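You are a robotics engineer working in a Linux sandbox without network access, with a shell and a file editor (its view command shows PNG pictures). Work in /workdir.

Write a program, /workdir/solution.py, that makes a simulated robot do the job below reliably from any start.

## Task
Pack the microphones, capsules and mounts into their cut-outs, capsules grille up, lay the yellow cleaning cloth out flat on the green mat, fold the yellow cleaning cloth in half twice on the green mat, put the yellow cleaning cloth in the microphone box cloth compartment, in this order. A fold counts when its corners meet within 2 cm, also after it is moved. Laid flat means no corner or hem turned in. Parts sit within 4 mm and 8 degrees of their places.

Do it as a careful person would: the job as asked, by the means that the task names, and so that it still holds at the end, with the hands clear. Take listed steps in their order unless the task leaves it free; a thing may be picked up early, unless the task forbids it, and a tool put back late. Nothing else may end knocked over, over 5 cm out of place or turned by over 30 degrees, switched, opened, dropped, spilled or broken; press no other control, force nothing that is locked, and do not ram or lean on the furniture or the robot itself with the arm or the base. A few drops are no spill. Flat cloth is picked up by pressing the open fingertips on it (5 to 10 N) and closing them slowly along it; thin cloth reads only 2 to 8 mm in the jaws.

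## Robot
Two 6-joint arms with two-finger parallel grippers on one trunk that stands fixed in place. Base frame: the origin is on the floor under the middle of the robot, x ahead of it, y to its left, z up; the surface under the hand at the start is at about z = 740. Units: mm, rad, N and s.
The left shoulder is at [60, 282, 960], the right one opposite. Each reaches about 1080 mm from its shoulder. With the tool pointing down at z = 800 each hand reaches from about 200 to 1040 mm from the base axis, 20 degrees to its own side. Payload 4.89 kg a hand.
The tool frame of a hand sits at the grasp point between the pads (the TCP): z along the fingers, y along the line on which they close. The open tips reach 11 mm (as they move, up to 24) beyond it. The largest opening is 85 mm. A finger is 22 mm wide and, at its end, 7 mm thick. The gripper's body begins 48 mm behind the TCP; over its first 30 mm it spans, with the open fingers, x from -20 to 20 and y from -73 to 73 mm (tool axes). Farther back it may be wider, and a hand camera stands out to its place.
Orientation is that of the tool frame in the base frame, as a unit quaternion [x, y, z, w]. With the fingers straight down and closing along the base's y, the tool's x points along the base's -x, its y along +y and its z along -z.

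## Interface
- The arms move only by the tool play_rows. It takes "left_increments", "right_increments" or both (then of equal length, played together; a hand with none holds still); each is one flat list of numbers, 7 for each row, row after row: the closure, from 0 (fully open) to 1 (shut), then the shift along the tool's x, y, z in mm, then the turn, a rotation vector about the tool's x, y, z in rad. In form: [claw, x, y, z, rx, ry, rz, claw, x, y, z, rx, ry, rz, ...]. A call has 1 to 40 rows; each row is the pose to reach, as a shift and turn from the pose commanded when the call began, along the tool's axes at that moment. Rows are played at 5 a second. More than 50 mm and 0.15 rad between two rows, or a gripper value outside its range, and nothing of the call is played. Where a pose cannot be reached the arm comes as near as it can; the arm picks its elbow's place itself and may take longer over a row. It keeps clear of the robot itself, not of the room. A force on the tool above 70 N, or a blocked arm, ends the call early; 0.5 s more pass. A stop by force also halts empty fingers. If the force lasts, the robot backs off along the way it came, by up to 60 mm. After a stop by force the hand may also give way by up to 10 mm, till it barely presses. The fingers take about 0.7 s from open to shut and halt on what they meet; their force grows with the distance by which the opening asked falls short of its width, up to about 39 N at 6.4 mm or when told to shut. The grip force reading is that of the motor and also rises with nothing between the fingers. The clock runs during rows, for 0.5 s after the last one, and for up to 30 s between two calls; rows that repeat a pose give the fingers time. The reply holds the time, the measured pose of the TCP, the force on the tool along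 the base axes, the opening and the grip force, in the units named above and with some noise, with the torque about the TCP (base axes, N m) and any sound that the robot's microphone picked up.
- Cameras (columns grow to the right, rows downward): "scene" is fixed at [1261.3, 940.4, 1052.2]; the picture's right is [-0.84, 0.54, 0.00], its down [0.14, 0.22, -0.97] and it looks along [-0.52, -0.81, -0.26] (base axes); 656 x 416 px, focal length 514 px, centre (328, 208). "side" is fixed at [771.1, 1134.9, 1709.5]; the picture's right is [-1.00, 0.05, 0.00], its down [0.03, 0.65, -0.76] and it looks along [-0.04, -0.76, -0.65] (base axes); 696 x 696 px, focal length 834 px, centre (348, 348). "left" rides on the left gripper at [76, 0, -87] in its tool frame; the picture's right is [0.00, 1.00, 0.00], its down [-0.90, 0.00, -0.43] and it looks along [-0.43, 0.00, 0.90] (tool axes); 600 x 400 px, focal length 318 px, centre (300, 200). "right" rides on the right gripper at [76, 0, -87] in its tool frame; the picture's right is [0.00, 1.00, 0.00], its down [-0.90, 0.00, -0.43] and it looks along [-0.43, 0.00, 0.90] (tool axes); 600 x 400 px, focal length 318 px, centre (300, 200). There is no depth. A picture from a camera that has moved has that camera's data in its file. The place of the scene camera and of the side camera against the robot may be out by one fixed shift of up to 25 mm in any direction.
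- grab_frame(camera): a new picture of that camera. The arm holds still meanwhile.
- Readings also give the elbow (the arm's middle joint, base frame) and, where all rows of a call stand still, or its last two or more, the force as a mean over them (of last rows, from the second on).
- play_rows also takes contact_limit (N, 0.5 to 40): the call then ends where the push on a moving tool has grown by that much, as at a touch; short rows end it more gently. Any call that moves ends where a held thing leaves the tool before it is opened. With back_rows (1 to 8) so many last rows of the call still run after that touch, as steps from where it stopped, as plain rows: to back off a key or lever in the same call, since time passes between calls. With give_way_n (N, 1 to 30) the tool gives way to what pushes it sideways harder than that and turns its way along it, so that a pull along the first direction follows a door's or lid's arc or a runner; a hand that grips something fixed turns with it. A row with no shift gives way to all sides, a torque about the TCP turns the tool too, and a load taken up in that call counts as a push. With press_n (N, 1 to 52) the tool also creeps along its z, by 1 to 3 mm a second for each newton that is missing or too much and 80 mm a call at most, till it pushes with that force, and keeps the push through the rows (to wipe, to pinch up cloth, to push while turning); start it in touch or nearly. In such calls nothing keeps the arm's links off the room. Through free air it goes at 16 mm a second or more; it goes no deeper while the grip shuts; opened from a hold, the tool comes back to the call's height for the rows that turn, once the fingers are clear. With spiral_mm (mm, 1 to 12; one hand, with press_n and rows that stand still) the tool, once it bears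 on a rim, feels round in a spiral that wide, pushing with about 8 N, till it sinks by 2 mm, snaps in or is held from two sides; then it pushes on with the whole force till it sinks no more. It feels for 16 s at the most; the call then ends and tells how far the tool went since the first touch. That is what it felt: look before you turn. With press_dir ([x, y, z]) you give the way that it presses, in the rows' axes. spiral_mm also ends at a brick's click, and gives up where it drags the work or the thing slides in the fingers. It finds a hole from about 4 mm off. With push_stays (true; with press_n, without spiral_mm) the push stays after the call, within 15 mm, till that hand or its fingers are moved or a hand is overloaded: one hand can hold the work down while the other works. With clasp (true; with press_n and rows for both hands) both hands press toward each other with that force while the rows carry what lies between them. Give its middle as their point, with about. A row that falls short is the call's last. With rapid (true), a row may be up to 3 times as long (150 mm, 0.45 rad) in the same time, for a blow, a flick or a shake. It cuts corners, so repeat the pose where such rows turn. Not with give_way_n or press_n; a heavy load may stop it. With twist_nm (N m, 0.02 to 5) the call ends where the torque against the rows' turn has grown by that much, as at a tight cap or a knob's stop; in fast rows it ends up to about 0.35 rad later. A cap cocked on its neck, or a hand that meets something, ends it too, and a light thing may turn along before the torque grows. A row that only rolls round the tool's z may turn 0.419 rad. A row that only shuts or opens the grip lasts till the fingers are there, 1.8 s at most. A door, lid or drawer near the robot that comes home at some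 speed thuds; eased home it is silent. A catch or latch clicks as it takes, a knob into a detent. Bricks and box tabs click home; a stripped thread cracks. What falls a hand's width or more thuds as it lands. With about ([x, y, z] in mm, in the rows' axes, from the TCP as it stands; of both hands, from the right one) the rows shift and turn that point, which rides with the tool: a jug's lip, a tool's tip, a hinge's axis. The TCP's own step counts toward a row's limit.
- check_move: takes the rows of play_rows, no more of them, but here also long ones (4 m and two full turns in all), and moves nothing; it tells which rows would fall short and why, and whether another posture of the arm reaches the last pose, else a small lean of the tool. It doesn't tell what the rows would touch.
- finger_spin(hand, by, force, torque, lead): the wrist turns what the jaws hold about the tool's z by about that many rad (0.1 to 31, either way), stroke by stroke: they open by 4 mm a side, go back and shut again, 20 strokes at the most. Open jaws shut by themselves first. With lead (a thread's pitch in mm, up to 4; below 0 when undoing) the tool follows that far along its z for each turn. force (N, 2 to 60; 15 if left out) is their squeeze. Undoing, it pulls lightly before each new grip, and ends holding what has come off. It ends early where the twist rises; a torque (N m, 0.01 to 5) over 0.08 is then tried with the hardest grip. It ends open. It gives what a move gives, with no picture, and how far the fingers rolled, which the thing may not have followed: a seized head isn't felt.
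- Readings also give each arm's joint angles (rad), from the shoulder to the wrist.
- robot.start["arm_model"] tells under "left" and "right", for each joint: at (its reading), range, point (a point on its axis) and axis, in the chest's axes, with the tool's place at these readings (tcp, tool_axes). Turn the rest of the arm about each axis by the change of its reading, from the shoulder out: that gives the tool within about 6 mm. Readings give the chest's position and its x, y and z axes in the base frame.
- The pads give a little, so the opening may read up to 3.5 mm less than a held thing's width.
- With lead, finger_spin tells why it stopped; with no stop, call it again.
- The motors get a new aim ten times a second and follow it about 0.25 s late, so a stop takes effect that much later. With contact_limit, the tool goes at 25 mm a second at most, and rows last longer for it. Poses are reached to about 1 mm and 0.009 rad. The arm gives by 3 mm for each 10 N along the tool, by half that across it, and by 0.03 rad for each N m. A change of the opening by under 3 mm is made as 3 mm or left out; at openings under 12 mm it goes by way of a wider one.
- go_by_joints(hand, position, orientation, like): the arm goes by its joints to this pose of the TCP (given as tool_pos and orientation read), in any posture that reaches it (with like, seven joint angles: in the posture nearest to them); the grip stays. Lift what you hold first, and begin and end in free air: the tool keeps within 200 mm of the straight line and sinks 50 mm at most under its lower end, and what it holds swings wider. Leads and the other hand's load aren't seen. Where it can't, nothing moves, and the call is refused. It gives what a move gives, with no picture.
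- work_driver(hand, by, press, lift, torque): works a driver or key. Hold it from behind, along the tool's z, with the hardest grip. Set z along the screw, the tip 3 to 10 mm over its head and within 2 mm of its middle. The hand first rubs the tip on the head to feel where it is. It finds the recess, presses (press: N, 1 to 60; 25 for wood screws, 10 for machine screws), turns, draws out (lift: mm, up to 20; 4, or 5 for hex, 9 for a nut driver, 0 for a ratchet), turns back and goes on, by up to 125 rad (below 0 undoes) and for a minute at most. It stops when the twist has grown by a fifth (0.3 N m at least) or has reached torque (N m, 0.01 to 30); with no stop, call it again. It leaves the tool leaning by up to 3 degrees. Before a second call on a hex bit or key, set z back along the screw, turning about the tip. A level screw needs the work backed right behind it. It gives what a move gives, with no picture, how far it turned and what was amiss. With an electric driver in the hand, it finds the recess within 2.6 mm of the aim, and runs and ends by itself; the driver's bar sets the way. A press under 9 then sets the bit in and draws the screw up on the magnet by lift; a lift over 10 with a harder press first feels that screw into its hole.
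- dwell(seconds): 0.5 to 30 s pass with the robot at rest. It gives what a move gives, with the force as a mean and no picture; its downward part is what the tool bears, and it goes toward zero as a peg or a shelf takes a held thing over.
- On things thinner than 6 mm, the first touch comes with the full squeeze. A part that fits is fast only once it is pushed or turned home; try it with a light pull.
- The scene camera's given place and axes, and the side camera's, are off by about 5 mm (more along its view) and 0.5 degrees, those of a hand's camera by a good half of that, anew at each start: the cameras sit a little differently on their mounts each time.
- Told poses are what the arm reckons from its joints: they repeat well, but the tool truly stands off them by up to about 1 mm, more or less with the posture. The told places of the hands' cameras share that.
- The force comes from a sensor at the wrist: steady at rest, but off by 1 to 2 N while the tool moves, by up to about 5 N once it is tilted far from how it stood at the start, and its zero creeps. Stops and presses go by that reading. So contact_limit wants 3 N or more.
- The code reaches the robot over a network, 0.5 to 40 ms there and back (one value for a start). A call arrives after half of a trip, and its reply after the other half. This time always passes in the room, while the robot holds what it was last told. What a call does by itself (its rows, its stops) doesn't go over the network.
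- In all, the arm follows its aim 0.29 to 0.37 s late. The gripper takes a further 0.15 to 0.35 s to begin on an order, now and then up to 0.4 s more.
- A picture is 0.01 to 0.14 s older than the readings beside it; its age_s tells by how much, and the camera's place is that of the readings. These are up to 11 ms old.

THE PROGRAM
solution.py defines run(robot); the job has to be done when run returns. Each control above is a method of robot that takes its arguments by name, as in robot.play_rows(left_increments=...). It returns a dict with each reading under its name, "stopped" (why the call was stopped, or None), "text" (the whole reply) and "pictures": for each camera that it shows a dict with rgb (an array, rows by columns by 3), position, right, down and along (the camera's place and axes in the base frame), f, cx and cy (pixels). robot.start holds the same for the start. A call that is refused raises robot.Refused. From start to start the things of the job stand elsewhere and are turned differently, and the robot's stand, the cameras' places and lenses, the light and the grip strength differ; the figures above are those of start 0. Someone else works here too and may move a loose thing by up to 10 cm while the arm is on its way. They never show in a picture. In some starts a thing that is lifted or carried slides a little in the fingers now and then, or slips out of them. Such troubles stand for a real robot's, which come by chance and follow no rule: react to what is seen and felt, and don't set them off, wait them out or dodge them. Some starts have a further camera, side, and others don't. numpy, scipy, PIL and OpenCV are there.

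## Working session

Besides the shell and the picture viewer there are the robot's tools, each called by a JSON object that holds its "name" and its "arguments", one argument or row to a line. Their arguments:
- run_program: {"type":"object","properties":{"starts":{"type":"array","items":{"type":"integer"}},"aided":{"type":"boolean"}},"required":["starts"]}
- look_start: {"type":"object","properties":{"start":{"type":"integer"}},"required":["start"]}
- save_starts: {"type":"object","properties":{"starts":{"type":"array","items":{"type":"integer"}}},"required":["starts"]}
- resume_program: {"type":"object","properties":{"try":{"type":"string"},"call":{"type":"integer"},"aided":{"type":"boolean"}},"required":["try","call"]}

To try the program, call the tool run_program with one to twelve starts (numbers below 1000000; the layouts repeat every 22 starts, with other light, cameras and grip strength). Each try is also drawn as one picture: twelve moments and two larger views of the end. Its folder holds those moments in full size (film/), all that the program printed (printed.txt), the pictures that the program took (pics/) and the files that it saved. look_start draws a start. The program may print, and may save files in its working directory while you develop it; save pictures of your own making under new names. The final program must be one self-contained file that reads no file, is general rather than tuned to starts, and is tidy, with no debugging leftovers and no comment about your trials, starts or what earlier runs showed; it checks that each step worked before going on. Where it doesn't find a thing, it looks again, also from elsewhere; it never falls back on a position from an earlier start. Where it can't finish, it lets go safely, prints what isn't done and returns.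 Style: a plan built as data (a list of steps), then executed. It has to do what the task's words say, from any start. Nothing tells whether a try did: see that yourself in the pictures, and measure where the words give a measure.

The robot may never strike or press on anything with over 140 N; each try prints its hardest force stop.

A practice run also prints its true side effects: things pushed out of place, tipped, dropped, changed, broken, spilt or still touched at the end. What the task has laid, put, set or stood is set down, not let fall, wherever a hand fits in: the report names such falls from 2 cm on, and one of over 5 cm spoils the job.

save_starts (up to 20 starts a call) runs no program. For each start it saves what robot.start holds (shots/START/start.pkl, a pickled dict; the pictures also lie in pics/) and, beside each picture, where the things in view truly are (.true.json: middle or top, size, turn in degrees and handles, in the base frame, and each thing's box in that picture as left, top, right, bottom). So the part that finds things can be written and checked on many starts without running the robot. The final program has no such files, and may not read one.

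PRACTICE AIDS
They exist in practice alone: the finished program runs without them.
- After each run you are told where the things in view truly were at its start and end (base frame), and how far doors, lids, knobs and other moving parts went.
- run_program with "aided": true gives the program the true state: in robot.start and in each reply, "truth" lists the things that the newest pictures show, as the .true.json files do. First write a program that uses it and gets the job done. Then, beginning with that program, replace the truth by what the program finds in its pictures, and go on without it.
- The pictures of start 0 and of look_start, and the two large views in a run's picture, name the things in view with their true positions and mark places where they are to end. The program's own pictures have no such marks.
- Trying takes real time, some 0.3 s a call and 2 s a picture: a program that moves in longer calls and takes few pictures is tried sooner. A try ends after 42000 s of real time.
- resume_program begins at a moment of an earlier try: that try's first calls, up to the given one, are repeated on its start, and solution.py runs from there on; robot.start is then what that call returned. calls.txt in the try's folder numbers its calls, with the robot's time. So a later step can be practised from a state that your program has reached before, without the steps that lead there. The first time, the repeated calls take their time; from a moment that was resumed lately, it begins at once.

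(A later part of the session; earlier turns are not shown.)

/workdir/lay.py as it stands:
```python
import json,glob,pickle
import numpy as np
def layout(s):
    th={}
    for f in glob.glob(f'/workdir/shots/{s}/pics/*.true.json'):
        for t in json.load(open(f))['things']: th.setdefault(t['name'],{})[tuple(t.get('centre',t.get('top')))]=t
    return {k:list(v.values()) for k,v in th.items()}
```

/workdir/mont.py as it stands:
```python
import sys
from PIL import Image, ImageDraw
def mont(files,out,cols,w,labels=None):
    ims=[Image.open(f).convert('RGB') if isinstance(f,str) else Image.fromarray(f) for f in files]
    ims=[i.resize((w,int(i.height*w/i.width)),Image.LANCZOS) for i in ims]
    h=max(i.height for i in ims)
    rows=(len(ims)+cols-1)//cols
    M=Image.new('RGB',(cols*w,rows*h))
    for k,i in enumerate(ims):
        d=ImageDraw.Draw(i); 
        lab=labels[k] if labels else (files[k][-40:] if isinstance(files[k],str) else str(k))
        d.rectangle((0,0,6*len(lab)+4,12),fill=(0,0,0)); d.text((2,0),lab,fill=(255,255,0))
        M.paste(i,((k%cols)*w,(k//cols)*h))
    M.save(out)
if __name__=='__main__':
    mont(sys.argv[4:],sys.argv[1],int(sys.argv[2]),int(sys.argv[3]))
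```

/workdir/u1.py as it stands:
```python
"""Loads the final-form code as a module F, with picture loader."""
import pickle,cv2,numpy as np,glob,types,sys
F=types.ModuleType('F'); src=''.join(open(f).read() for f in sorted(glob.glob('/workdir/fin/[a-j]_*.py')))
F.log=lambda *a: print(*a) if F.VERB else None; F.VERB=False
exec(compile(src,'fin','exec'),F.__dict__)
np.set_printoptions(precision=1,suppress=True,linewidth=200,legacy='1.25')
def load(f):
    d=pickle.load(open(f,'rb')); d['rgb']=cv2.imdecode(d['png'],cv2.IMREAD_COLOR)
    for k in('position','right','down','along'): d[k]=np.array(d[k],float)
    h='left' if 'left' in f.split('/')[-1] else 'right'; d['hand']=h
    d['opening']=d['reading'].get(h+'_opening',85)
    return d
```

```bash
cd /workdir && cat fin/a_motion.py fin/b_vision.py
```

```text
"""Packs a microphone kit, then lays out, folds and stows its cleaning cloth, guided by the hands' cameras."""
import itertools
from collections import namedtuple
from functools import partial

import cv2
import numpy as np
from scipy import ndimage, optimize
from scipy.spatial.transform import Rotation

HANDS = ("left", "right")
UP = np.array([0.0, 0.0, 1.0])
TIP = 24.0            # the shut fingertips end this far beyond the TCP
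FULL_OPEN = 85.0
TABLE = 740.0
CAMERA = np.array([76.0, 0.0, -87.0 - TIP])       # from the fingertips, in the tool's axes


class Halt(Exception):
    """A step cannot go on."""


# ---------------------------------------------------------------- geometry and motion

def other_than(hand):
    return HANDS[hand == HANDS[0]]


def unit(v):
    return np.asarray(v, float) / max(np.linalg.norm(v), 1e-9)


def heading(angle):
    return np.array([np.cos(angle), np.sin(angle), 0.0])


def angle_of(v):
    return float(np.arctan2(v[1], v[0]))


def wrap(angle, period=2 * np.pi):
    return (angle + period / 2) % period - period / 2


def at(point, z):
    return np.array([point[0], point[1], z], float)


def turn(vector):
    return Rotation.from_rotvec(vector).as_matrix()


def tool_down(yaw, lean=0.0):
    """Tool axes with the camera looking toward `yaw`, the fingers leaning that way by `lean`."""
    return turn(UP * yaw) @ turn([0.0, -lean, 0.0]) @ np.diag([-1.0, 1.0, -1.0])


class Arm:
    """Geometry of one arm and the pose and opening that it was last told."""
    UPPER_ARM, FOREARM = 425.0, 392.0
    LONGEST, SHORTEST, ROLL = 806.0, 170.0, 2.9

    def __init__(self, name, start):
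        self.name = name
        points = np.array(start["arm_model"][name]["point"], float)
        self.base = points[0] + np.array(start["chest position"], float)
        self.offset = 135.0 * np.sign(points[0][1])
        self.opening = min(start[name + "_opening"], FULL_OPEN)
        self.sync(start)

    def sync(self, reply):
        self.axes = Rotation.from_quat(reply[self.name + "_orientation"]).as_matrix()
        self.tip = np.array(reply[self.name + "_tool_pos"], float) + TIP * self.axes[:, 2]

    def bearing(self, point):
        return angle_of(point - self.base)

    def wrist(self, tip, axes):
        """The way that the arm points, the way of the wrist's link, and the wrist's place from the shoulder."""
        last = tip - (242.0 + TIP) * axes[:, 2] - self.base
        radius = max(np.hypot(last[0], last[1]), abs(self.offset))
        ahead = heading(angle_of(last) + np.arcsin(self.offset / radius))
        link = unit(np.cross(axes[:, 2], np.cross(UP, ahead)))
        return ahead, link, last - 100.0 * link

    def posture(self, tip, axes):
        """Distance from the shoulder to the wrist, and the roll of the last joint."""
        ahead, link, wrist = self.wrist(tip, axes)
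        span = np.hypot(wrist @ ahead, wrist[2])
        return (span if wrist @ ahead > 0 else 0.0), np.arctan2(-link @ axes[:, 1], -link @ axes[:, 0])

    def reaches(self, tip, axes, margin=0.0):
        span, roll = self.posture(tip, axes)
        return self.SHORTEST + margin <= span <= self.LONGEST - margin and abs(roll) <= self.ROLL

    def stretched(self, tip, axes):
        """The axes, leaned along the arm by as little as brings the tip within reach."""
        span = self.posture(tip, axes)[0]
        if self.SHORTEST <= span <= self.LONGEST:
            return axes
        hinge = np.cross(heading(self.bearing(tip)), UP) * (1.0 if span > self.LONGEST else -1.0)
        best, least = axes, np.inf
        for lean in np.arange(0.01, 1.0, 0.01):
            leaned = turn(hinge * lean) @ axes
            if leaned[2, 2] > -0.55:
                break
            span = self.posture(tip, leaned)[0]
            miss = max(span - self.LONGEST, self.SHORTEST - span)
            if miss < least:
                best, least = leaned, miss
            if miss <= 0:
                break
        return best

    def upright(self, point, yaw, wish=0.0, most=0.5):
        """The lean about the closing line, as near to the wish as may be, that reaches down to this point; or None."""
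        for lean in sorted(np.arange(-most, most + 0.01, 0.02), key=lambda lean: abs(lean - wish)):
            if all(self.reaches(point + UP * rise, tool_down(yaw, lean), 3.0) for rise in (0, 30)):
                return lean
        return None

    def body(self, tip, axes, opening):
        """Balls (x, y, z, radius) that stand for the hand with its camera, the wrist and the forearm."""
        half = opening / 2
        fingers = [(half + 4, -12, 13), (half + 10, -40, 16), (18 + 0.9 * half, -55, 20), (45 + 0.24 * half, -88, 22)]
        hand = np.array([(0, sign * y, z, radius) for y, z, radius in fingers for sign in (-1, 1)] + [
            (0, 0, -95, 32), (0, 0, -135, 42), (-45, 0, -110, 22), (*CAMERA, 24), (0, 0, -180, 45), (0, 0, -266, 55)], float)
        hand[:, :3] = tip + hand[:, :3] @ axes.T
        ahead, _, wrist = self.wrist(tip, axes)
        end = ahead * (wrist @ ahead) + UP * wrist[2]
        span = np.clip(np.linalg.norm(end), self.SHORTEST, self.LONGEST)
        rise = np.arctan2(end[2], end @ ahead) + np.arccos(
            (self.UPPER_ARM ** 2 + span ** 2 - self.FOREARM ** 2) / (2 * self.UPPER_ARM * span))
        elbow = self.UPPER_ARM * (np.cos(rise) * ahead + np.sin(rise) * UP)
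        links = np.r_[[wrist, (wrist + end) / 2], np.linspace(end, elbow, 7)]
        return np.r_[hand, np.c_[self.base + links, np.full(len(links), 52.0)]]

    def spelled(self, tip, axes):
        """A pose as tip, lean and yaw; between two of them the roll goes the way round that the last joint allows."""
        lean = unit(np.cross(-UP, axes[:, 2])) * np.arccos(np.clip(-axes[2, 2], -1.0, 1.0))
        free = self.bearing(tip) + wrap(self.posture(tip, axes)[1])
        return np.r_[tip, lean, free + wrap(angle_of(-(turn(-lean) @ axes)[:, 0]) - free)]


class Rig:
    """Moves the fingertips of one or both hands through waypoints in the base frame."""

    def __init__(self, robot):
        self.robot = robot
        self.reply = robot.start
        self.arms = {name: Arm(name, robot.start) for name in HANDS}

    def read(self, hand, what):
        return self.reply[f"{hand}_{what}"]

    def gap(self, rows):
        """The least distance between the arms in these rows; a hand without rows stands still."""
        one, other = (np.array([arm.body(*pose) for pose in rows.get(hand, [(arm.tip, arm.axes, arm.opening)])])
                      for hand, arm in self.arms.items())
        one, other = one[:, :, None], other[:, None]
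        return (np.linalg.norm(one[..., :3] - other[..., :3], axis=-1) - one[..., 3] - other[..., 3]).min()

    def rows(self, ways, step):
        """Rows (tip, axes, opening) for each hand; the hands pass their waypoints together."""
        last = {hand: (self.arms[hand].tip, self.arms[hand].axes, self.arms[hand].opening) for hand in ways}
        rows = {hand: [last[hand]] for hand in ways}
        for index in range(max(map(len, ways.values()))):
            ends = {}
            for hand, way in ways.items():
                given = tuple(way[min(index, len(way) - 1)]) + (None, None)
                goal = tuple(old if new is None else new for old, new in zip(last[hand], given))
                ends[hand] = [np.r_[self.arms[hand].spelled(*pose[:2]), pose[2]] for pose in (last[hand], goal)]
                last[hand] = goal
            count = max(max(np.linalg.norm((end - start)[:3]) / step, np.linalg.norm((end - start)[3:7]) / 0.14, 1.0)
                        for start, end in ends.values())
            for share in np.linspace(0.0, 1.0, int(np.ceil(count - 1e-6)) + 1)[1:]:
                goals = {}
                for hand, (start, end) in ends.items():
                    mix = start + share * (end - start)
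                    goals[hand] = mix[:3], self.arms[hand].stretched(mix[:3], turn(mix[3:6]) @ tool_down(mix[6])), mix[7]
                self.extend(rows, goals)
        return {hand: own[1:] for hand, own in rows.items()}

    @staticmethod
    def extend(rows, goals):
        """Adds each hand's goal to its rows, in as many steps as the robot needs."""
        starts = {hand: rows[hand][-1] for hand in goals}
        spins = {hand: Rotation.from_matrix(goals[hand][1] @ starts[hand][1].T).as_rotvec() for hand in goals}
        count = int(max(max((np.linalg.norm(goals[hand][0] - starts[hand][0]) + TIP * np.linalg.norm(spin)) / 49.5,
                            np.linalg.norm(spin) / 0.148) for hand, spin in spins.items())) + 1
        for share in np.arange(1, count + 1) / count:
            for hand, (tip, axes, opening) in starts.items():
                rows[hand].append((tip + share * (goals[hand][0] - tip), turn(share * spins[hand]) @ axes,
                                   opening + share * (goals[hand][2] - opening)))

    def play(self, rows, **options):
        """Plays the rows and returns why they were stopped, or None."""
        for first in range(0, max(map(len, rows.values())), 40):
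            increments = {}
            for hand, own in rows.items():
                arm, flat = self.arms[hand], []
                for tip, axes, opening in own[first:first + 40]:
                    flat.append(np.clip(1.0 - opening / FULL_OPEN, 0.0, 1.0))
                    flat.extend(arm.axes.T @ (tip - arm.tip - TIP * (axes[:, 2] - arm.axes[:, 2])))
                    flat.extend(Rotation.from_matrix(arm.axes.T @ axes).as_rotvec())
                increments[hand + "_increments"] = [float(value) for value in flat]
            self.reply = self.robot.play_rows(**increments, **options)
            stopped = self.reply["stopped"]
            for hand, own in rows.items():
                arm = self.arms[hand]
                arm.tip, arm.axes, arm.opening = own[first:first + 40][-1]
                miss = np.linalg.norm(arm.tip - TIP * arm.axes[:, 2] - self.read(hand, "tool_pos"))
                if miss > 15.0 and not stopped:
                    stopped = f"the {hand} hand fell short"
            if stopped or "press_n" in options:
                for hand in rows:
                    self.arms[hand].sync(self.reply)
            if stopped:
                return stopped
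        return None

    def move(self, step=45.0, hold=0, options=None, **ways):
        """ways: for each hand a list of (tip, axes, opening); None keeps what was before."""
        rows = self.rows(ways, step)
        if self.gap(rows) < min(-6.0, self.gap({}) - 3.0):
            log("MEET", round(self.gap(rows)), round(self.gap({})))
            return "the arms would meet"
        return self.play({hand: own + own[-1:] * hold for hand, own in rows.items()}, **(options or {}))

    def picture(self, camera):
        return self.robot.grab_frame(camera=camera)["pictures"][camera]


# ---------------------------------------------------------------- pictures

def project(picture, points):
    """Pixels at which the picture shows these points."""
    rel = np.asarray(points, float) - picture["position"]
    depth = np.maximum(rel @ picture["along"], 1e-3)
    return np.stack([picture["cx"] + picture["f"] * (rel @ picture["right"]) / depth,
                     picture["cy"] + picture["f"] * (rel @ picture["down"]) / depth], -1) - 0.5


def rays(picture, pixels):
    pixels = np.asarray(pixels, float) + 0.5
    return (picture["along"] + (pixels[..., :1] - picture["cx"]) / picture["f"] * picture["right"]
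            + (pixels[..., 1:] - picture["cy"]) / picture["f"] * picture["down"])


def on_level(picture, pixels, z):
    """Where the rays through these pixels meet the level z."""
    ray = rays(picture, pixels)
    return picture["position"] + ray * ((z - picture["position"][2]) / np.minimum(ray[..., 2:], -1e-3))


def remounted(picture, error):
    """The picture with its camera shifted and turned by this error of its mount."""
    axes = np.c_[picture["right"], picture["down"], picture["along"]]
    right, down, along = (axes @ turn(error[3:])).T
    return dict(picture, position=picture["position"] + axes @ error[:3], right=right, down=down, along=along)


def sample(image, pixels):
    pixels = np.asarray(pixels, np.float32)
    return cv2.remap(image, pixels[..., 0], pixels[..., 1], cv2.INTER_LINEAR, borderMode=cv2.BORDER_REPLICATE)


def in_sight(picture, pixels, border=2.0):
    """Which of these pixels lie in the picture and are not hidden by the fingers."""
    height, width = picture["rgb"].shape[:2]
    column, row = pixels[..., 0], pixels[..., 1]
    inside = (column > border) & (column < width - 1 - border) & (row > border) & (row < height - 1 - border)
    side, down = (column - picture["cx"]) / picture["f"], (row - picture["cy"]) / picture["f"]
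    if picture.get("opening", FULL_OPEN) < FULL_OPEN - 1:
        return inside & (down < 0.04)
    return inside & ((down < 0.125) | (abs(side) < 0.31))


def placed(pose, points):
    """Base-frame points from points given in the frame of a pose (x, y, yaw) on the table."""
    return np.asarray(points, float) @ turn(UP * pose[2]).T + at(pose, TABLE)


def within(pose, points):
    return (np.asarray(points, float) - at(pose, TABLE)) @ turn(UP * pose[2])


class Chart:
    """A picture redrawn as seen from straight above, true to scale at one height over the table."""

    def __init__(self, picture, pose, half, height=0.0, scale=2.0):
        self.pose, self.half, self.height, self.scale = pose, half, height, scale
        count = int(round(2 * half / scale)) + 1
        self.points = self.point(np.dstack(np.meshgrid(np.arange(count), np.arange(count))))
        pixels = project(picture, self.points)
        self.seen = in_sight(picture, pixels)
        self.rgb = sample(picture["rgb"].astype(np.float32), pixels)
        self.hue = self.rgb / (self.rgb.sum(2, keepdims=True) + 10.0)

    def point(self, cells):
        flat = np.asarray(cells, float) * self.scale - self.half
        return placed(self.pose, np.concatenate([flat, np.full_like(flat[..., :1], self.height)], -1))

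    def cell(self, points):
        return (within(self.pose, points)[..., :2] + self.half) / self.scale

    def shows(self, *colours):
        red, green, blue = np.moveaxis(self.hue, 2, 0)
        masks = {
            "blue": (blue - red > 0.09) & (blue - green > 0.03),
            "green": (green - red > 0.05) & (green - blue > 0.04),
            "yellow": (green - blue > 0.19) & (red > green),
            "wood": (red - blue > 0.09) & (green - blue > 0.025) & (green - blue < 0.17) & (red - green < 0.17),
            "grey": (abs(red - blue) < 0.08) & (abs(green - (red + blue) / 2) < 0.03),
        }
        return self.seen & np.any([masks[colour] for colour in colours], axis=0)


def match(picture, around, half, height, colours, pattern, least):
    """The pose round this point at which the pattern's weights, one layer for each colour, suit the picture best."""
    scale, reach = 5.0, 56
    chart = Chart(picture, np.r_[around[:2], 0.0], half + scale * reach, height, scale)
    layers = [chart.shows(*colour.split()).astype(np.float32) for colour in colours]
    grid = np.dstack(np.meshgrid(*[np.arange(-reach, reach + 1) * scale] * 2))
    best, pose = least, None
    for yaw in np.radians(np.arange(0, 360, 4)):
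        weights = np.float32(pattern(*np.moveaxis(grid @ turn(UP * yaw)[:2, :2], 2, 0)))
        score = sum(cv2.matchTemplate(layer, weight, cv2.TM_CCORR) for layer, weight in zip(layers, weights))
        _, top, _, cell = cv2.minMaxLoc(score / np.maximum(weights, 0).sum())
        if top > best:
            best, pose = top, np.r_[chart.point(np.add(cell, reach))[:2], yaw]
    return pose


def blobs(mask, least):
    """The connected parts of the mask with at least so many cells, largest first."""
    labels, _ = ndimage.label(mask)
    sizes = np.bincount(labels.ravel())[1:]
    return [labels == index + 1 for index in np.argsort(-sizes) if sizes[index] >= least]


# ---------------------------------------------------------------- outlines

SHADES = {"red": (1, 0, 0), "less red": (-1, 0, 0), "blue": (0, 0, 1), "warm": (0.5, 0, -0.5), "cool": (-0.7, 0, 0.7)}


def side(start, end, count, heights, shade):
    """Points of a straight edge with the outside to its right.

    Each is (x, y, normal x, normal y, height seen from outside, height seen from inside, shade),
    where the shade is the mix of colours that is stronger on the outside.
    """
    normal = np.cross(unit(at(np.subtract(end, start), 0)), UP)[:2]
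    return [(*point, *normal, *heights, *SHADES[shade]) for point in np.linspace(start, end, count)]


def rectangle(middle, half, inset, spacing, heights, shade):
    points = []
    for quarter in range(4):
        out, along = heading(quarter * np.pi / 2)[:2], heading((quarter + 1) * np.pi / 2)[:2]
        reach = abs(along) @ half - inset
        centre = np.add(middle, out * (abs(out) @ half))
        count = int(np.clip(2 * reach / spacing, 5, 12))
        points += side(centre - along * reach, centre + along * reach, count, heights, shade)
    return points


def circle(middle, radius, heights, shade, sense=1.0):
    normals = [heading(angle)[:2] for angle in np.arange(16) * np.pi / 8]
    return [(*(middle + radius * n), *(sense * n), *heights, *SHADES[shade]) for n in normals]


def find_edges(picture, outline, pose, reach):
    """For each point of the outline, the strongest fitting edge within `reach` pixels."""
    normals = np.c_[outline[:, 2:4], np.zeros(len(outline))]
    outside = ((within(pose, picture["position"])[:2] - outline[:, :2]) * outline[:, 2:4]).sum(1) > 0
    points = np.c_[outline[:, :2], np.where(outside, outline[:, 4], outline[:, 5])]
    pixels = project(picture, placed(pose, points))
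    along = project(picture, placed(pose, points + np.cross(UP, normals))) - pixels
    along /= np.linalg.norm(along, axis=1, keepdims=True)
    across = along[:, ::-1] * [-1, 1]
    across *= np.sign(((project(picture, placed(pose, points + normals)) - pixels) * across).sum(1))[:, None]
    offsets = np.arange(-reach - 1, reach + 1.01, 0.5)
    line = pixels[:, None] + offsets[:, None] * across[:, None]
    rgb = picture["rgb"].astype(np.float32)
    colours = sum(sample(rgb, line + shift * along[:, None]) for shift in (-1.5, 0, 1.5)) / 3
    profile = (colours * outline[:, None, 6:]).sum(2)
    rise = profile[:, 2:] - profile[:, :-2]
    peak = np.clip(rise.argmax(1), 1, rise.shape[1] - 2)
    before, top, after = (rise[np.arange(len(peak)), peak + shift] for shift in (-1, 0, 1))
    offset = offsets[peak + 1] + 0.25 * (before - after) / np.minimum(before - 2 * top + after, -1e-6)
    visible = in_sight(picture, pixels, reach + 3)
    found = visible & (top >= np.maximum(np.maximum(before, after), 0.045 * colours.mean((1, 2)) + 0.5))
    return points[found], (pixels + offset[:, None] * across)[found], across[found], visible.sum()


def tamed(misses):
    """Residuals in which the outliers count for little."""
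    return np.sign(misses) * np.sqrt(np.log1p(misses ** 2))


def fit_outline(pictures, outline, pose, reaches=(6, 3, 2), calibrate=False):
    """Pose of an outline that suits the pictures, the share of it confirmed, and the camera's error."""
    spread = np.array([20, 20, 0.3] + [2.0, 2.0, 4.0, 0.003, 0.003, 0.003] * calibrate)
    guess = np.r_[pose[:3], np.zeros(6 * calibrate)]
    value = guess

    def views(value):
        return [remounted(picture, value[3:]) for picture in pictures] if calibrate else pictures

    def misses(value, edges):
        return np.concatenate([((project(view, placed(value, points)) - pixels) * across).sum(1)
                               for view, (points, pixels, across, _) in zip(views(value), edges)])

    for reach in reaches:
        edges = [find_edges(view, outline, value, reach) for view in views(value)]
        value = optimize.least_squares(lambda v: np.r_[tamed(misses(v, edges) / (0.2 * reach)), (v - guess) / spread],
                                       value, x_scale=spread).x
    share = (abs(misses(value, edges)) < 1.0).sum() / max(sum(edge[3] for edge in edges), 12)
    return value[:3], share, value[3:]
```

```bash
cd /workdir && grep -v "^  #" runs/036_start1/log.txt | cut -c1-400; cat u7.py; python3 u7.py 036 3
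```

```text
STAGE {'name': 'fold1', 'pic': 1, 't': 346.3, 'true': [[128.0, -57.0, 15.0], [-160.0, -52.0, 8.0], [-169.0, -55.0, 1.0], [126.0, -57.0, 7.0]], 'open': 0.52, 'top': 15.0, 'spread': 297.0, 'spread3': 297.0, 'area': 0.523, 'quad': [[-170.0, -198.0], [128.0, -201.0], [132.0, -54.0], [-168.0, -48.0]], 'gaps': [2.3, 1.2, -3.0, 5.4]}
MEASURED [298.4 147.3 300.8 149.8] [2.3, 1.2, -3.0, 5.4]
DRAPE True 1
FACES 1.9 31.5 right 2.6
FACES 2.9 26.7 right 2.6
TIPS [array([-70. , -64.2,  11.4]), array([ -70. , -179.8,   11.4])]
STAGE {'name': 'fold2', 'pic': 6, 't': 406.5, 'true': [[37.0, -42.0, 8.0], [18.0, -41.0, 1.0], [61.0, -64.0, 1.0], [40.0, -52.0, 5.0]], 'open': 0.27, 'top': 17.0, 'spread': 49.0, 'spread3': 49.0, 'area': 0.272, 'quad': [[-90.0, -199.0], [54.0, -193.0], [62.0, -40.0], [-108.0, -54.0]], 'gaps': [-1.0, -1.4, 16.0, 3.6]}
MEASURED [144.8 152.8 170.2 146.7] [-1.0, -1.4, 16.0, 3.6]
QUAD [[-90.0, -199.0], [54.0, -193.0], [62.0, -40.0], [-108.0, -54.0]]
DRAPE True 84
BACKFINGER [array([-91.2, -73. ,   4.3]), array([ -79. , -177. ,    4.3])]
PINCH 0 4 {'left': (1.9, 21.9, 12), 'right': (2.6, 33.8, 12)}
PINCH 1 4 {'left': (1.9, 34.1, 12)}
PINCH 2 4 {'left': (1.9, 21.6, 12)}
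Traceback (most recent call last):
  File "solution.py", line 1769, in run
    try: main(DevRobot(robot))
         ~~~~^^^^^^^^^^^^^^^^^
  File "solution.py", line 1814, in main
    f.corners=look(f,300,150,360.,2.5); fold2(f); c=look(f); log('QUAD',within(sc.mat,c)[:,:2].round().tolist()); stow(f,c)
                                                                                                                  ~~~~^^^^^
  File "solution.py", line 1804, in stow
    assert f.pinch(grips,4,1.,TWO_FOLDS) and f.hang(grips,courses,45)
           ^^^^^^^^^^^^^^^^^^^^^^^^^^^^^^^^^^^^^^^^^^^^^^^^^^^^^^^^^^
AssertionError

"""u7.py DIR cols: all pictures of a resume try; hand pictures as top views, fixed ones cropped"""
from u1 import *
from lay import layout
from t7 import matpose
from mont import mont
r=glob.glob(f'runs/{sys.argv[1]}_*')[0]; m=matpose(layout(int(r.split('start')[1])%22)); ims=[];labs=[]
for f in sorted(glob.glob(r+'/p*.pkl')):
    if len(sys.argv)>3 and str(int(f.split('/')[-1][1:4])) not in sys.argv[3].split(','): continue
    p=load(f); p['opening']=85; c=[t for t in p['truth'] if t['name']=='yellow cleaning cloth']
    if not c: continue
    c=c[0]; cs=np.array(c['own_corners'],float); mid=np.array(c.get('centre') or c.get('middle'),float)
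    if 'scene' in f or 'side' in f or abs(p['along'][2])<.6:
        q=F.project(p,mid).astype(int); h=60 if 'scene' in f or 'side' in f else 150; x,y=np.clip(q[0]-h,0,p['rgb'].shape[1]-2*h),np.clip(q[1]-h,0,p['rgb'].shape[0]-2*h); im=cv2.resize(p['rgb'][y:y+2*h,x:x+2*h],(400,400),interpolation=cv2.INTER_CUBIC)
    else:
        half=170 if c['lies_open']>.4 else 120
        ch=F.Chart(p,np.r_[mid[:2],m[2]],half,np.median(cs[:,2])-739,half/200); im=np.ascontiguousarray(ch.rgb.astype(np.uint8))
        for i,q in enumerate(ch.cell(cs)): cv2.circle(im,tuple(q.round().astype(int).tolist()),2,[(255,0,0),(0,0,255),(255,255,255),(0,0,0)][i],-1)
        im=np.ascontiguousarray(im.transpose(1,0,2)[::-1,::-1])
    ims.append(im); labs.append(f"{f[-13:-4]} z{(cs[:,2]-740).astype(int).tolist()} top{c['top_z']-740:.0f} sp{np.linalg.norm(cs[:,None]-cs,axis=2).max():.0f}")
mont(ims,'v/a.jpg',int(sys.argv[2]),330,labs)
```

```bash
cd /workdir && cat fin/g_hands.py fin/i_fold.py
```

```text
# ---------------------------------------------------------------- pinching and carrying the cloth

LAYER = 2.0                       # the cloth's thickness
RIGHT_HEM = -194.0                # the mat's y at which the cloth's right side is to lie
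FRONT_EDGE = -220.0               # the mat's x at which the table ends
GATHERED = 8.0                    # the opening down to which the fingers close under a press
FIRM = 12.0                       # the least grip force of fingers that are truly shut

# A pinch. Its closing line points to the outer finger; `lean` is where the fingers should point, and `tilt` lowers the outer one.
Hold = namedtuple("Hold", "spot line width cost lean tilt", defaults=[0.0, np.zeros(3), 0.0])
Grip = namedtuple("Grip", "hold tip axes twist last_axes")


def edge_drop(axes, opening=0.0):
    """How far the lowest edge of the fingers lies under the point between their tips."""
    shortening = 56.7 - np.sqrt(57.0 ** 2 - (opening / 2 - 6.0) ** 2)
    return 11 * abs(axes[2, 0]) + (7 + opening / 2) * abs(axes[2, 1]) - shortening


def tilted(axes, toward, angle):
    """The axes with the hand's body tipped toward this direction."""
    return turn(np.cross(UP, toward) * angle) @ axes


def descent(end, way, length, run_up):
    """Points along which a hanging cloth is drawn down, so that its lower edge is swept back and it lies without slack."""
    return [end - way * back + UP * up for back, up in ((length + run_up, length + 12), (length - 25, length - 38), (30, 24), (0, 0))]


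def arcs(starts, goals, twist):
    """For each hand (point, turn made) on the way to its goal, while the pair turns about its middle."""
    first, last = (np.mean(list(points.values()), 0) for points in (starts, goals))
    shares = np.linspace(0.0, 1.0, 2 + int(abs(twist) / 0.3) * (len(starts) - 1))[:-1]
    return {hand: [((1 - share) * (first + turn(UP * share * twist) @ (starts[hand] - first))
                    + share * (last + turn(UP * (share - 1) * twist) @ (goals[hand] - last)), turn(UP * share * twist))
                   for share in shares] for hand in starts}


class ClothHands:
    """Pinches the cloth, carries it and lets it go, with one hand or both."""

    def __init__(self, scene):
        self.scene, self.rig, self.arms = scene, scene.rig, scene.arms

    def mat_axis(self, quarters=0):
        return heading(self.scene.mat[2] + quarters * np.pi / 2)

    def front(self):
        """The mat's x at which the cloth's near side is to lie."""
        return next((x for x in np.arange(-178, -110, 8.0)
                     if self.arms["left"].reaches(self.scene.on_mat(x + 38, 60), tool_down(0), 40)), -110.0)

    def may_pinch(self, spot):
        box = self.scene.box
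        return (clearance(spot, box, BOX_HALF) > 30 and within(self.scene.mat, spot)[0] > FRONT_EDGE + 30
                or clearance(spot, compartment_of(box), COMPARTMENT_HALF) < -40)

    def run_up(self, ends, way, length):
        """The longest run-up for a descent that the hands can reach."""
        for run_up in (75, 60, 45, 35, 25):
            starts = {hand: descent(end, way, length, run_up)[0] for hand, end in ends.items()}
            if all(self.arms[hand].reaches(start, self.arms[hand].stretched(start, tool_down(0.0))) for hand, start in starts.items()):
                return run_up
        return 15

    def options(self, hand, holds, twist, swing, course, dodges):
        """The ways in which this hand can take the cloth and bring it along, as (cost, grip, poses)."""
        arm = self.arms[hand]
        for hold, side, dodge in itertools.product(holds, (np.pi / 2, -np.pi / 2), dodges):
            yaw, spot = hold.line + side, at(hold.spot, TABLE + level_at(self.scene.box, hold.spot))
            wish = hold.lean @ heading(yaw)
            lean = arm.upright(spot, yaw, wish + dodge)
            if lean is None or not self.may_pinch(spot):
                continue
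            last_lean = arm.upright(course[-1], yaw + twist, wish + dodge, 0.36) or wish + dodge
            axes, last_axes = (tilted(tool_down(yaw + made, leaned), heading(hold.line + made), hold.tilt)
                               for made, leaned in ((0.0, lean), (twist, last_lean)))
            tip = spot + heading(yaw) * np.clip(60 * lean, -8, 8) + UP * edge_drop(axes, hold.width)
            carried = [(point, made @ axes) for point, made in swing] + [(point, last_axes) for point in course]
            poses = [(tip, axes, hold.width), (tip - heading(hold.line) * hold.width / 2, axes, 0.0)]
            poses += [(point, arm.stretched(point, attitude), 0.0) for point, attitude in carried]
            rolls = np.array([arm.posture(*pose[:2])[1] for pose in poses])
            if all(arm.reaches(*pose[:2]) for pose in poses[:1] + poses[2:]) and (len(dodges) == 1 or abs(np.diff(rolls)).max() < 2.0):
                strain = abs(np.hypot(*poses[-1][1][2, :2]) - np.hypot(wish, hold.tilt))
                cost = hold.cost + 1.5 * abs(lean - wish) + strain + 0.05 * abs(rolls).max() + 0.2 * np.ptp(rolls)
                yield cost, Grip(hold, tip, axes, twist, last_axes), poses

    def plan(self, holds, twist, courses):
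        """The best grips out of each hand's holds with which the cloth can be turned so far and follow the courses; or None."""
        swings = arcs({hand: own[0].spot + UP * 90 for hand, own in holds.items()}, {hand: own[0] for hand, own in courses.items()}, twist)
        dodges = (0.0,) if len(holds) == 1 else (0.0, 0.16, -0.16, 0.32, -0.32)
        options = [list(self.options(hand, own, twist, swings[hand], courses[hand], dodges)) for hand, own in holds.items()]
        for choice in sorted(itertools.product(*options), key=lambda choice: sum(option[0] for option in choice))[:400]:
            grips, poses = ({hand: option[index] for hand, option in zip(holds, choice)} for index in (1, 2))
            if len(holds) == 1 or (self.rig.gap({hand: own[:2] for hand, own in poses.items()}) > 4 and self.rig.gap(poses) > 4
                                   and self.rig.gap(self.rig.rows(self.approach(grips, 1), 45.0)) > 4):
                return grips
        return None

    def approach(self, grips, layers):
        """The ways of the open fingertips to just over the cloth."""
        ways = {}
        for hand, grip in grips.items():
            now, tip = self.arms[hand].tip, grip.tip + UP * max(LAYER * layers + 1 - grip.hold.tilt * grip.hold.width, 3.0)
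            ways[hand] = [(at(now, max(now[2], TABLE + 60)),), (tip + UP * 70, grip.axes, grip.hold.width)]
            ways[hand] += [(tip + UP * rise,) for rise in (28, 9, 0)]
        return ways

    def holds(self, hand, least=0.25):
        return self.arms[hand].opening == 0 and self.rig.read(hand, "opening") > least and self.rig.read(hand, "grip_force") > 1.5

    def shut(self, hands):
        """Shuts the fingers in a move of its own; those that halt without force are eased and shut again."""
        for attempt in range(3):
            if attempt:
                self.rig.move(**{hand: [(None, None, max(GATHERED, self.rig.read(hand, "opening") + 4))] for hand in hands})
            self.rig.move(**{hand: [(None, None, 0.0)] for hand in hands})
            hands = [hand for hand in hands if self.rig.read(hand, "grip_force") < FIRM]
            if not hands:
                return

    def pinch(self, grips, layers=1, slide=1.0, least=0.25):
        """Presses the open fingertips on the cloth and shuts them; with `slide` the inner finger keeps its place."""
        rig, missing = self.rig, grips
        for attempt in range(3):
            if rig.move(**self.approach(missing, layers)):
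                break
            rows = {}
            for hand, (hold, _, axes, *_) in missing.items():
                out = axes[:, 1] * np.sign(axes[:, 1] @ heading(hold.line))
                closing = list(np.linspace(hold.width, GATHERED, 6)) + [GATHERED]
                rows[hand] = [(self.arms[hand].tip - slide * out * (hold.width - opening) / 2, axes, opening)
                              for opening in [hold.width] * 4 + closing]
            rig.play(rows, press_n=8 + attempt)
            self.shut(missing)
            rig.move(step=8, hold=1, **{hand: [(self.arms[hand].tip + UP * 14,)] for hand in missing})
            log("PINCH", attempt, layers, {hand: (rig.read(hand, "opening"), rig.read(hand, "grip_force"), round(57 * np.hypot(*grips[hand].axes[2, :2]))) for hand in missing})
            for hand in missing:
                self.arms[hand].sync(rig.reply)
            missing = {hand: grip._replace(hold=grip.hold._replace(width=grip.hold.width + 4),
                                           tip=grip.tip - 4 * slide * heading(grip.hold.line))
                       for hand, grip in missing.items() if not self.holds(hand, least)}
            if not missing:
                return True
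            rig.move(**{hand: [(None, None, 36.0)] for hand in missing})
        self.set_down()
        return False

    def low(self, hand, point, axes, opening=0.0):
        """The pose in which the lowest edge of the fingers is as high as this point."""
        axes = self.arms[hand].stretched(point, axes)
        return point + UP * edge_drop(axes, opening), axes, opening

    def follow(self, ways, step):
        """Moves the pinched cloth along the ways; if it is lost, sets down what is left."""
        stopped = self.rig.move(step=step, hold=1, **ways)
        if stopped or not all(map(self.holds, ways)):
            log("LOST", stopped, [self.rig.read(hand, "opening") for hand in ways])
            self.set_down()
            return False
        return True

    def hoist(self, grips, goals, height, step):
        """Lifts the cloth straight up to this height and swings it to the goals."""
        twist = next(iter(grips.values())).twist
        swings = arcs({hand: at(self.arms[hand].tip, TABLE + height) for hand in grips}, goals, twist)
        return self.follow({hand: [(point, made @ grip.axes) for point, made in swings[hand]] + [(goals[hand], grip.last_axes)]
                            for hand, grip in grips.items()}, step)

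    def carry(self, grips, courses, step):
        return self.follow({hand: [self.low(hand, point, grips[hand].last_axes) for point in course]
                            for hand, course in courses.items()}, step)

    def sweep(self, grips, ends, length):
        """Lets go, and brushes the pinched ridge down and outward with the inner finger."""
        ways = {}
        for hand, grip in grips.items():
            out = heading(grip.hold.line + grip.twist)
            ways[hand] = [self.low(hand, ends[hand] + out * share * length, grip.last_axes, 16.0)
                          for share in (0, 0, 0, 0, 0.15, 0.3, 0.5, 0.75, 1)]
            ways[hand] += [(ways[hand][-1][0] + UP * rise,) for rise in (10, 35, 75)]
        if self.rig.move(**ways):
            self.set_down()

    def unpinch(self, grips):
        """Opens under a light press, the inner finger at rest, so that the outer one draws the pinched ridge flat."""
        rows = {}
        for hand, grip in grips.items():
            arm, out, wide = self.arms[hand], heading(grip.hold.line + grip.twist), grip.hold.width + 24
            rows[hand] = [(arm.tip + out * opening / 2 + UP * (edge_drop(arm.axes, opening) - edge_drop(arm.axes)), arm.axes, opening)
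                          for opening in [0, 0, 0, 6, 12, 12, *np.arange(18, wide, 6), wide, wide]]
        self.rig.play(rows, press_n=4)
        self.rig.move(step=20, **{hand: [(self.arms[hand].tip + UP * 10,), (self.arms[hand].tip + UP * 70,)] for hand in grips})

    def set_down(self):
        """Lets go and lifts the hands clear; a cloth that hangs from one of them is first drawn down on the mat."""
        scene, rig = self.scene, self.rig
        holder = next((hand for hand, arm in self.arms.items() if self.holds(hand) and (
            arm.tip[2] > TABLE + 60 or within(scene.mat, arm.tip)[0] < FRONT_EDGE + 50)), None)
        free = [hand for hand in HANDS if hand != holder]
        rig.move(**{hand: [(None, None, max(self.arms[hand].opening, 30.0))] for hand in free})
        rig.move(**{hand: [(at(self.arms[hand].tip, max(self.arms[hand].tip[2], TABLE + 90)),)] for hand in free})
        if holder:
            arm, other = self.arms[holder], self.arms[other_than(holder)]
            rig.move(**{other.name: [(other.tip + 80 * unit(at(other.tip - arm.tip, 0)),), scene.rest_pose(other.name)]})
            end = scene.on_mat(self.front() + 60, RIGHT_HEM + 45, LAYER + 4)
            course = [self.low(holder, point, arm.axes) for point in descent(end, -self.mat_axis(), 280, 20)]
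            rig.move(step=35, **{holder: [(at(arm.tip, TABLE + 380),)] + course})
            rig.move(**{holder: [(None, None, 30.0)]})
            rig.move(**{holder: [(arm.tip + UP * 70,)]})
            scene.cloth = scene.on_mat(0, -120)


# ---------------------------------------------------------------- folding and stowing

ONE_FOLD, TWO_FOLDS = 1.2, 2.15   # the least opening of fingers that hold a ridge of one layer, and of two
HALF = 150.0                      # the width of the halved cloth, with its rounded crease


class Folder(ClothHands):
    """Folds the cloth by pinching up its middle line, so that both halves hang down together, and laying it on its side."""

    corners = None            # of the cloth as it was last measured

    def measured(self, length, width, height, level):
        """The cloth's corners, near right first, once it is seen to have this size along and across the mat."""
        square = quadrangle(self.scene.see_cloth(height, level, np.pi / 2 * (length > width + 50)), self.scene.mat)
        excess = np.array([corner.lengths[0] for corner in square]) - [length, width, length, width]
        log("MEASURED", excess, [round(corner.gap, 1) for corner in square])
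        if excess.max() > 14 or excess.min() < -14 or max(corner.gap for corner in square) > 16:
            raise Halt("the cloth's sides and corners do not meet as they should")
        return [corner.point for corner in square]

    def drape(self, right, left, hold, inset, middle, way, length, run_up=None):
        """Grips near both ends of a line on the cloth, and the courses that lay this line down round the middle, leading this way."""
        along, start = unit(left - right), (left + right) / 2
        line = angle_of(along) + np.pi / 2
        twist = wrap(angle_of(way) - line)
        inward = {"left": -along, "right": along}
        spots = {"left": left - along * inset, "right": right + along * inset}

        def courses(tips):
            ends = {hand: middle + turn(UP * twist) @ at(tip - start - 1.5 * inward[hand], 0) for hand, tip in tips.items()}
            return {hand: descent(end, way, length, run_up or self.run_up(ends, way, length)) for hand, end in ends.items()}

        holds = {hand: [hold._replace(spot=spot, line=line, lean=inward[hand] * hold.lean)] for hand, spot in spots.items()}
        grips = self.plan(holds, twist, courses(spots))
        log("DRAPE", grips is not None, round(np.degrees(twist)))
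        return grips, grips and courses({hand: grip.tip for hand, grip in grips.items()})

    def halving(self, corners, hold, inset, middle, way, layers):
        """The drape that brings the cloth's near side to its far side."""
        near_right, far_right, far_left, near_left = corners
        length = np.linalg.norm(far_right + far_left - near_right - near_left) / 4 - 19 - layers
        middle = middle + UP * (2 * layers * LAYER + 0.7)
        grips, courses = self.drape((near_right + far_right) / 2, (near_left + far_left) / 2, hold, inset, middle, way, length)
        if grips is None:
            raise Halt("the hands can't reach the line of the fold")
        self.scene.cloth = middle - 60 * way
        return grips, courses

    def hang(self, grips, courses, spare):
        """Lifts the pinched cloth till it hangs free, and brings it to over the start of the courses."""
        goals = {hand: course[0] + UP * spare for hand, course in courses.items()}
        return self.hoist(grips, goals, goals["left"][2] - TABLE, 28.0)

    def fold_once(self):
        scene = self.scene
        corners = [corner.point for corner in quadrangle(scene.last_outline, scene.mat)]
        middle = scene.on_mat(max(self.front() + 150, -20), RIGHT_HEM + 11)
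        grips, courses = self.halving(corners, Hold(None, None, 40.0, lean=0.0), 17.0, middle, self.mat_axis(-1), 1)
        if not (self.pinch(grips, 1, 0.0, ONE_FOLD) and self.hang(grips, courses, 15) and self.carry(grips, courses, 25.0)):
            raise Halt("the hands lost the cloth")
        self.sweep(grips, {hand: course[-1] for hand, course in courses.items()}, 36.0)
        self.corners = self.measured(2 * HALF, HALF, 360.0, 2.5)

    def fold_again(self):
        way, middle = -self.mat_axis(), self.scene.on_mat(-70, RIGHT_HEM + 72)
        grips, courses = self.halving(self.corners, Hold(None, None, 44.0, lean=0.16), 10.0, middle, way, 2)
        if not (self.pinch_strip(grips) and self.hang(grips, courses, 15) and self.lay_on_side(grips, courses, way)):
            raise Halt("the hands lost a layer of the cloth")
        self.corners = self.measured(HALF, HALF, 300.0, 5.0)

    def pinch_strip(self, grips):
        """Takes both layers of the halved cloth at both ends of its middle line.

        At the crease the right hand's pinch brings up both; at the open side a pinch would take the top one alone.
        So the right hand raises the two layers as a tent, and the left one takes that by its faces.
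        """
        rig, width = self.rig, grips["left"].hold.width
        if not rig.move(**self.approach(grips, 2)):
            for stage in ([1.0] * 5, [1.0, 0.86, 0.73], [0.73, 0.59, 0.45], [0.45, 0.32, 0.18, 0.18]):
                openings = {"left": 24 + (width - 24) * np.array(stage), "right": width * np.array(stage)}
                rig.play({hand: [(self.arms[hand].tip, grip.axes, opening) for opening in openings[hand]]
                          for hand, grip in grips.items()}, press_n=7, push_stays=True)
            rig.move(left=[(None, None, 24.0)], right=[(None, None, 0.0)])
            if rig.read("right", "grip_force") < FIRM:
                self.shut(["right"])
            left, right = (self.arms[hand].tip for hand in HANDS)
            rig.move(step=8, left=[(left + UP * 7,), (left + UP * 18, None, width)], right=[(right + UP * 7,), (right + UP * 40,)])
            if self.holds("right", ONE_FOLD) and self.take_by_faces("left", width):
                return self.follow({hand: [(at(self.arms[hand].tip, TABLE + 85),)] for hand in HANDS}, 20.0)
        log("STRIP failed", [(rig.read(hand, "opening"), rig.read(hand, "grip_force")) for hand in HANDS])
        self.set_down()
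        return False

    def take_by_faces(self, hand, width):
        """Shuts the open fingers on a standing ridge of two layers: lower if they miss one, higher if it braces itself."""
        arm = self.arms[hand]
        for _ in range(3):
            closing = np.linspace(width, GATHERED, 6)[1:]
            self.rig.move(**{hand: [(arm.tip + UP * 0.3 * count, None, opening) for count, opening in enumerate(closing)]})
            self.shut([hand])
            held = self.rig.read(hand, "opening")
            log("FACES", held, self.rig.read(hand, "grip_force"), "right", self.rig.read("right", "opening"))
            if TWO_FOLDS < held < 5.0:
                return True
            self.rig.move(**{hand: [(None, None, width)]})
            self.rig.move(**{hand: [(arm.tip + UP * (3.0 if held > 5.0 else -6.0),)]})
        return False

    def lay_on_side(self, grips, courses, way):
        """Draws the hanging cloth down while the hands tip over with it, so that its layers are not bent and shifted."""
        tips = {"left": 0.85, "right": 0.6}
        ways = {hand: [self.low(hand, point + UP * spare, tilted(grips[hand].last_axes, way, share * tips[hand]))
                       for point, share, spare in zip(course, (0.0, 0.6, 1.0, 1.0), (0, 0, 0, 5))] for hand, course in courses.items()}
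        if not self.follow(ways, 25.0):
            return False
        log("LAID", [self.rig.read(hand, "opening") for hand in HANDS])
        clear = {hand: arm.tip - 24 * arm.axes[:, 2] for hand, arm in self.arms.items()}
        self.rig.move(step=8, **{hand: [(None, None, 16.0), (point,), (point + UP * 30,)] for hand, point in clear.items()})
        self.rig.move(**{hand: [(point + UP * 90, grips[hand].last_axes)] for hand, point in clear.items()})
        return True

    def stow(self):
        """Takes the folded cloth by its second crease, one finger on it and one before it, and draws it into the compartment."""
        scene, bite, hold = self.scene, 24.0, Hold(None, None, 40.0, lean=0.16, tilt=0.15)
        scene.inspect()
        near_right, far_right, far_left, near_left = self.measured(HALF, HALF, 300.0, 5.0)
        length = np.linalg.norm(far_right + far_left - near_right - near_left) / 2 - bite
        out = np.cross(UP, unit(near_left - near_right))
        right, left = (corner - out * (bite - hold.width / 2) for corner in (near_right, near_left))
        ways = [heading(scene.box[2] + quarter * np.pi / 2) for quarter in range(4)]
        costs = [abs(wrap(angle_of(way) - angle_of(out) - 0.7)) + more for way, more in zip(ways, (0.0, 0.9, 0.0, 0.6))]
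        for way in np.array(ways)[np.argsort(costs)]:
            middle = placed(scene.box, [0, COMPARTMENT, FLOOR + 4 * LAYER + 0.7]) + way * (length - bite) / 2
            grips, courses = self.drape(right, left, hold, 15.0, middle, way, length + 2, 85)
            if grips:
                break
        else:
            raise Halt("the hands can't bring the cloth to the box")
        if not (self.pinch(grips, 4, 1.0, TWO_FOLDS) and self.hang(grips, courses, 45) and self.carry(grips, courses, 25.0)):
            raise Halt("the hands lost a layer of the cloth")
        self.sweep(grips, {hand: course[-1] for hand, course in courses.items()}, 30.0)
        scene.cloth = middle
        self.check_stowed()

    def check_stowed(self):
        """Looks whether the cloth lies within the compartment and is still as small as it was folded."""
        for attempt in range(3):
            picture = self.scene.inspect(attempt)
            compartment = compartment_of(self.scene.box)
            outline, whole = yellow_area(picture, compartment, height=FLOOR + 5)
            if outline is not None and whole:
                size = cv2.minAreaRect(np.float32(outline[:, :2]))[1]
                log("STOWED", np.array(size), round(clearance(outline, compartment, COMPARTMENT_HALF).max(), 1))
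                if clearance(outline, compartment, COMPARTMENT_HALF).max() < 4 and max(size) < HALF + 22:
                    return
        raise Halt("the cloth does not lie folded in its compartment")
```

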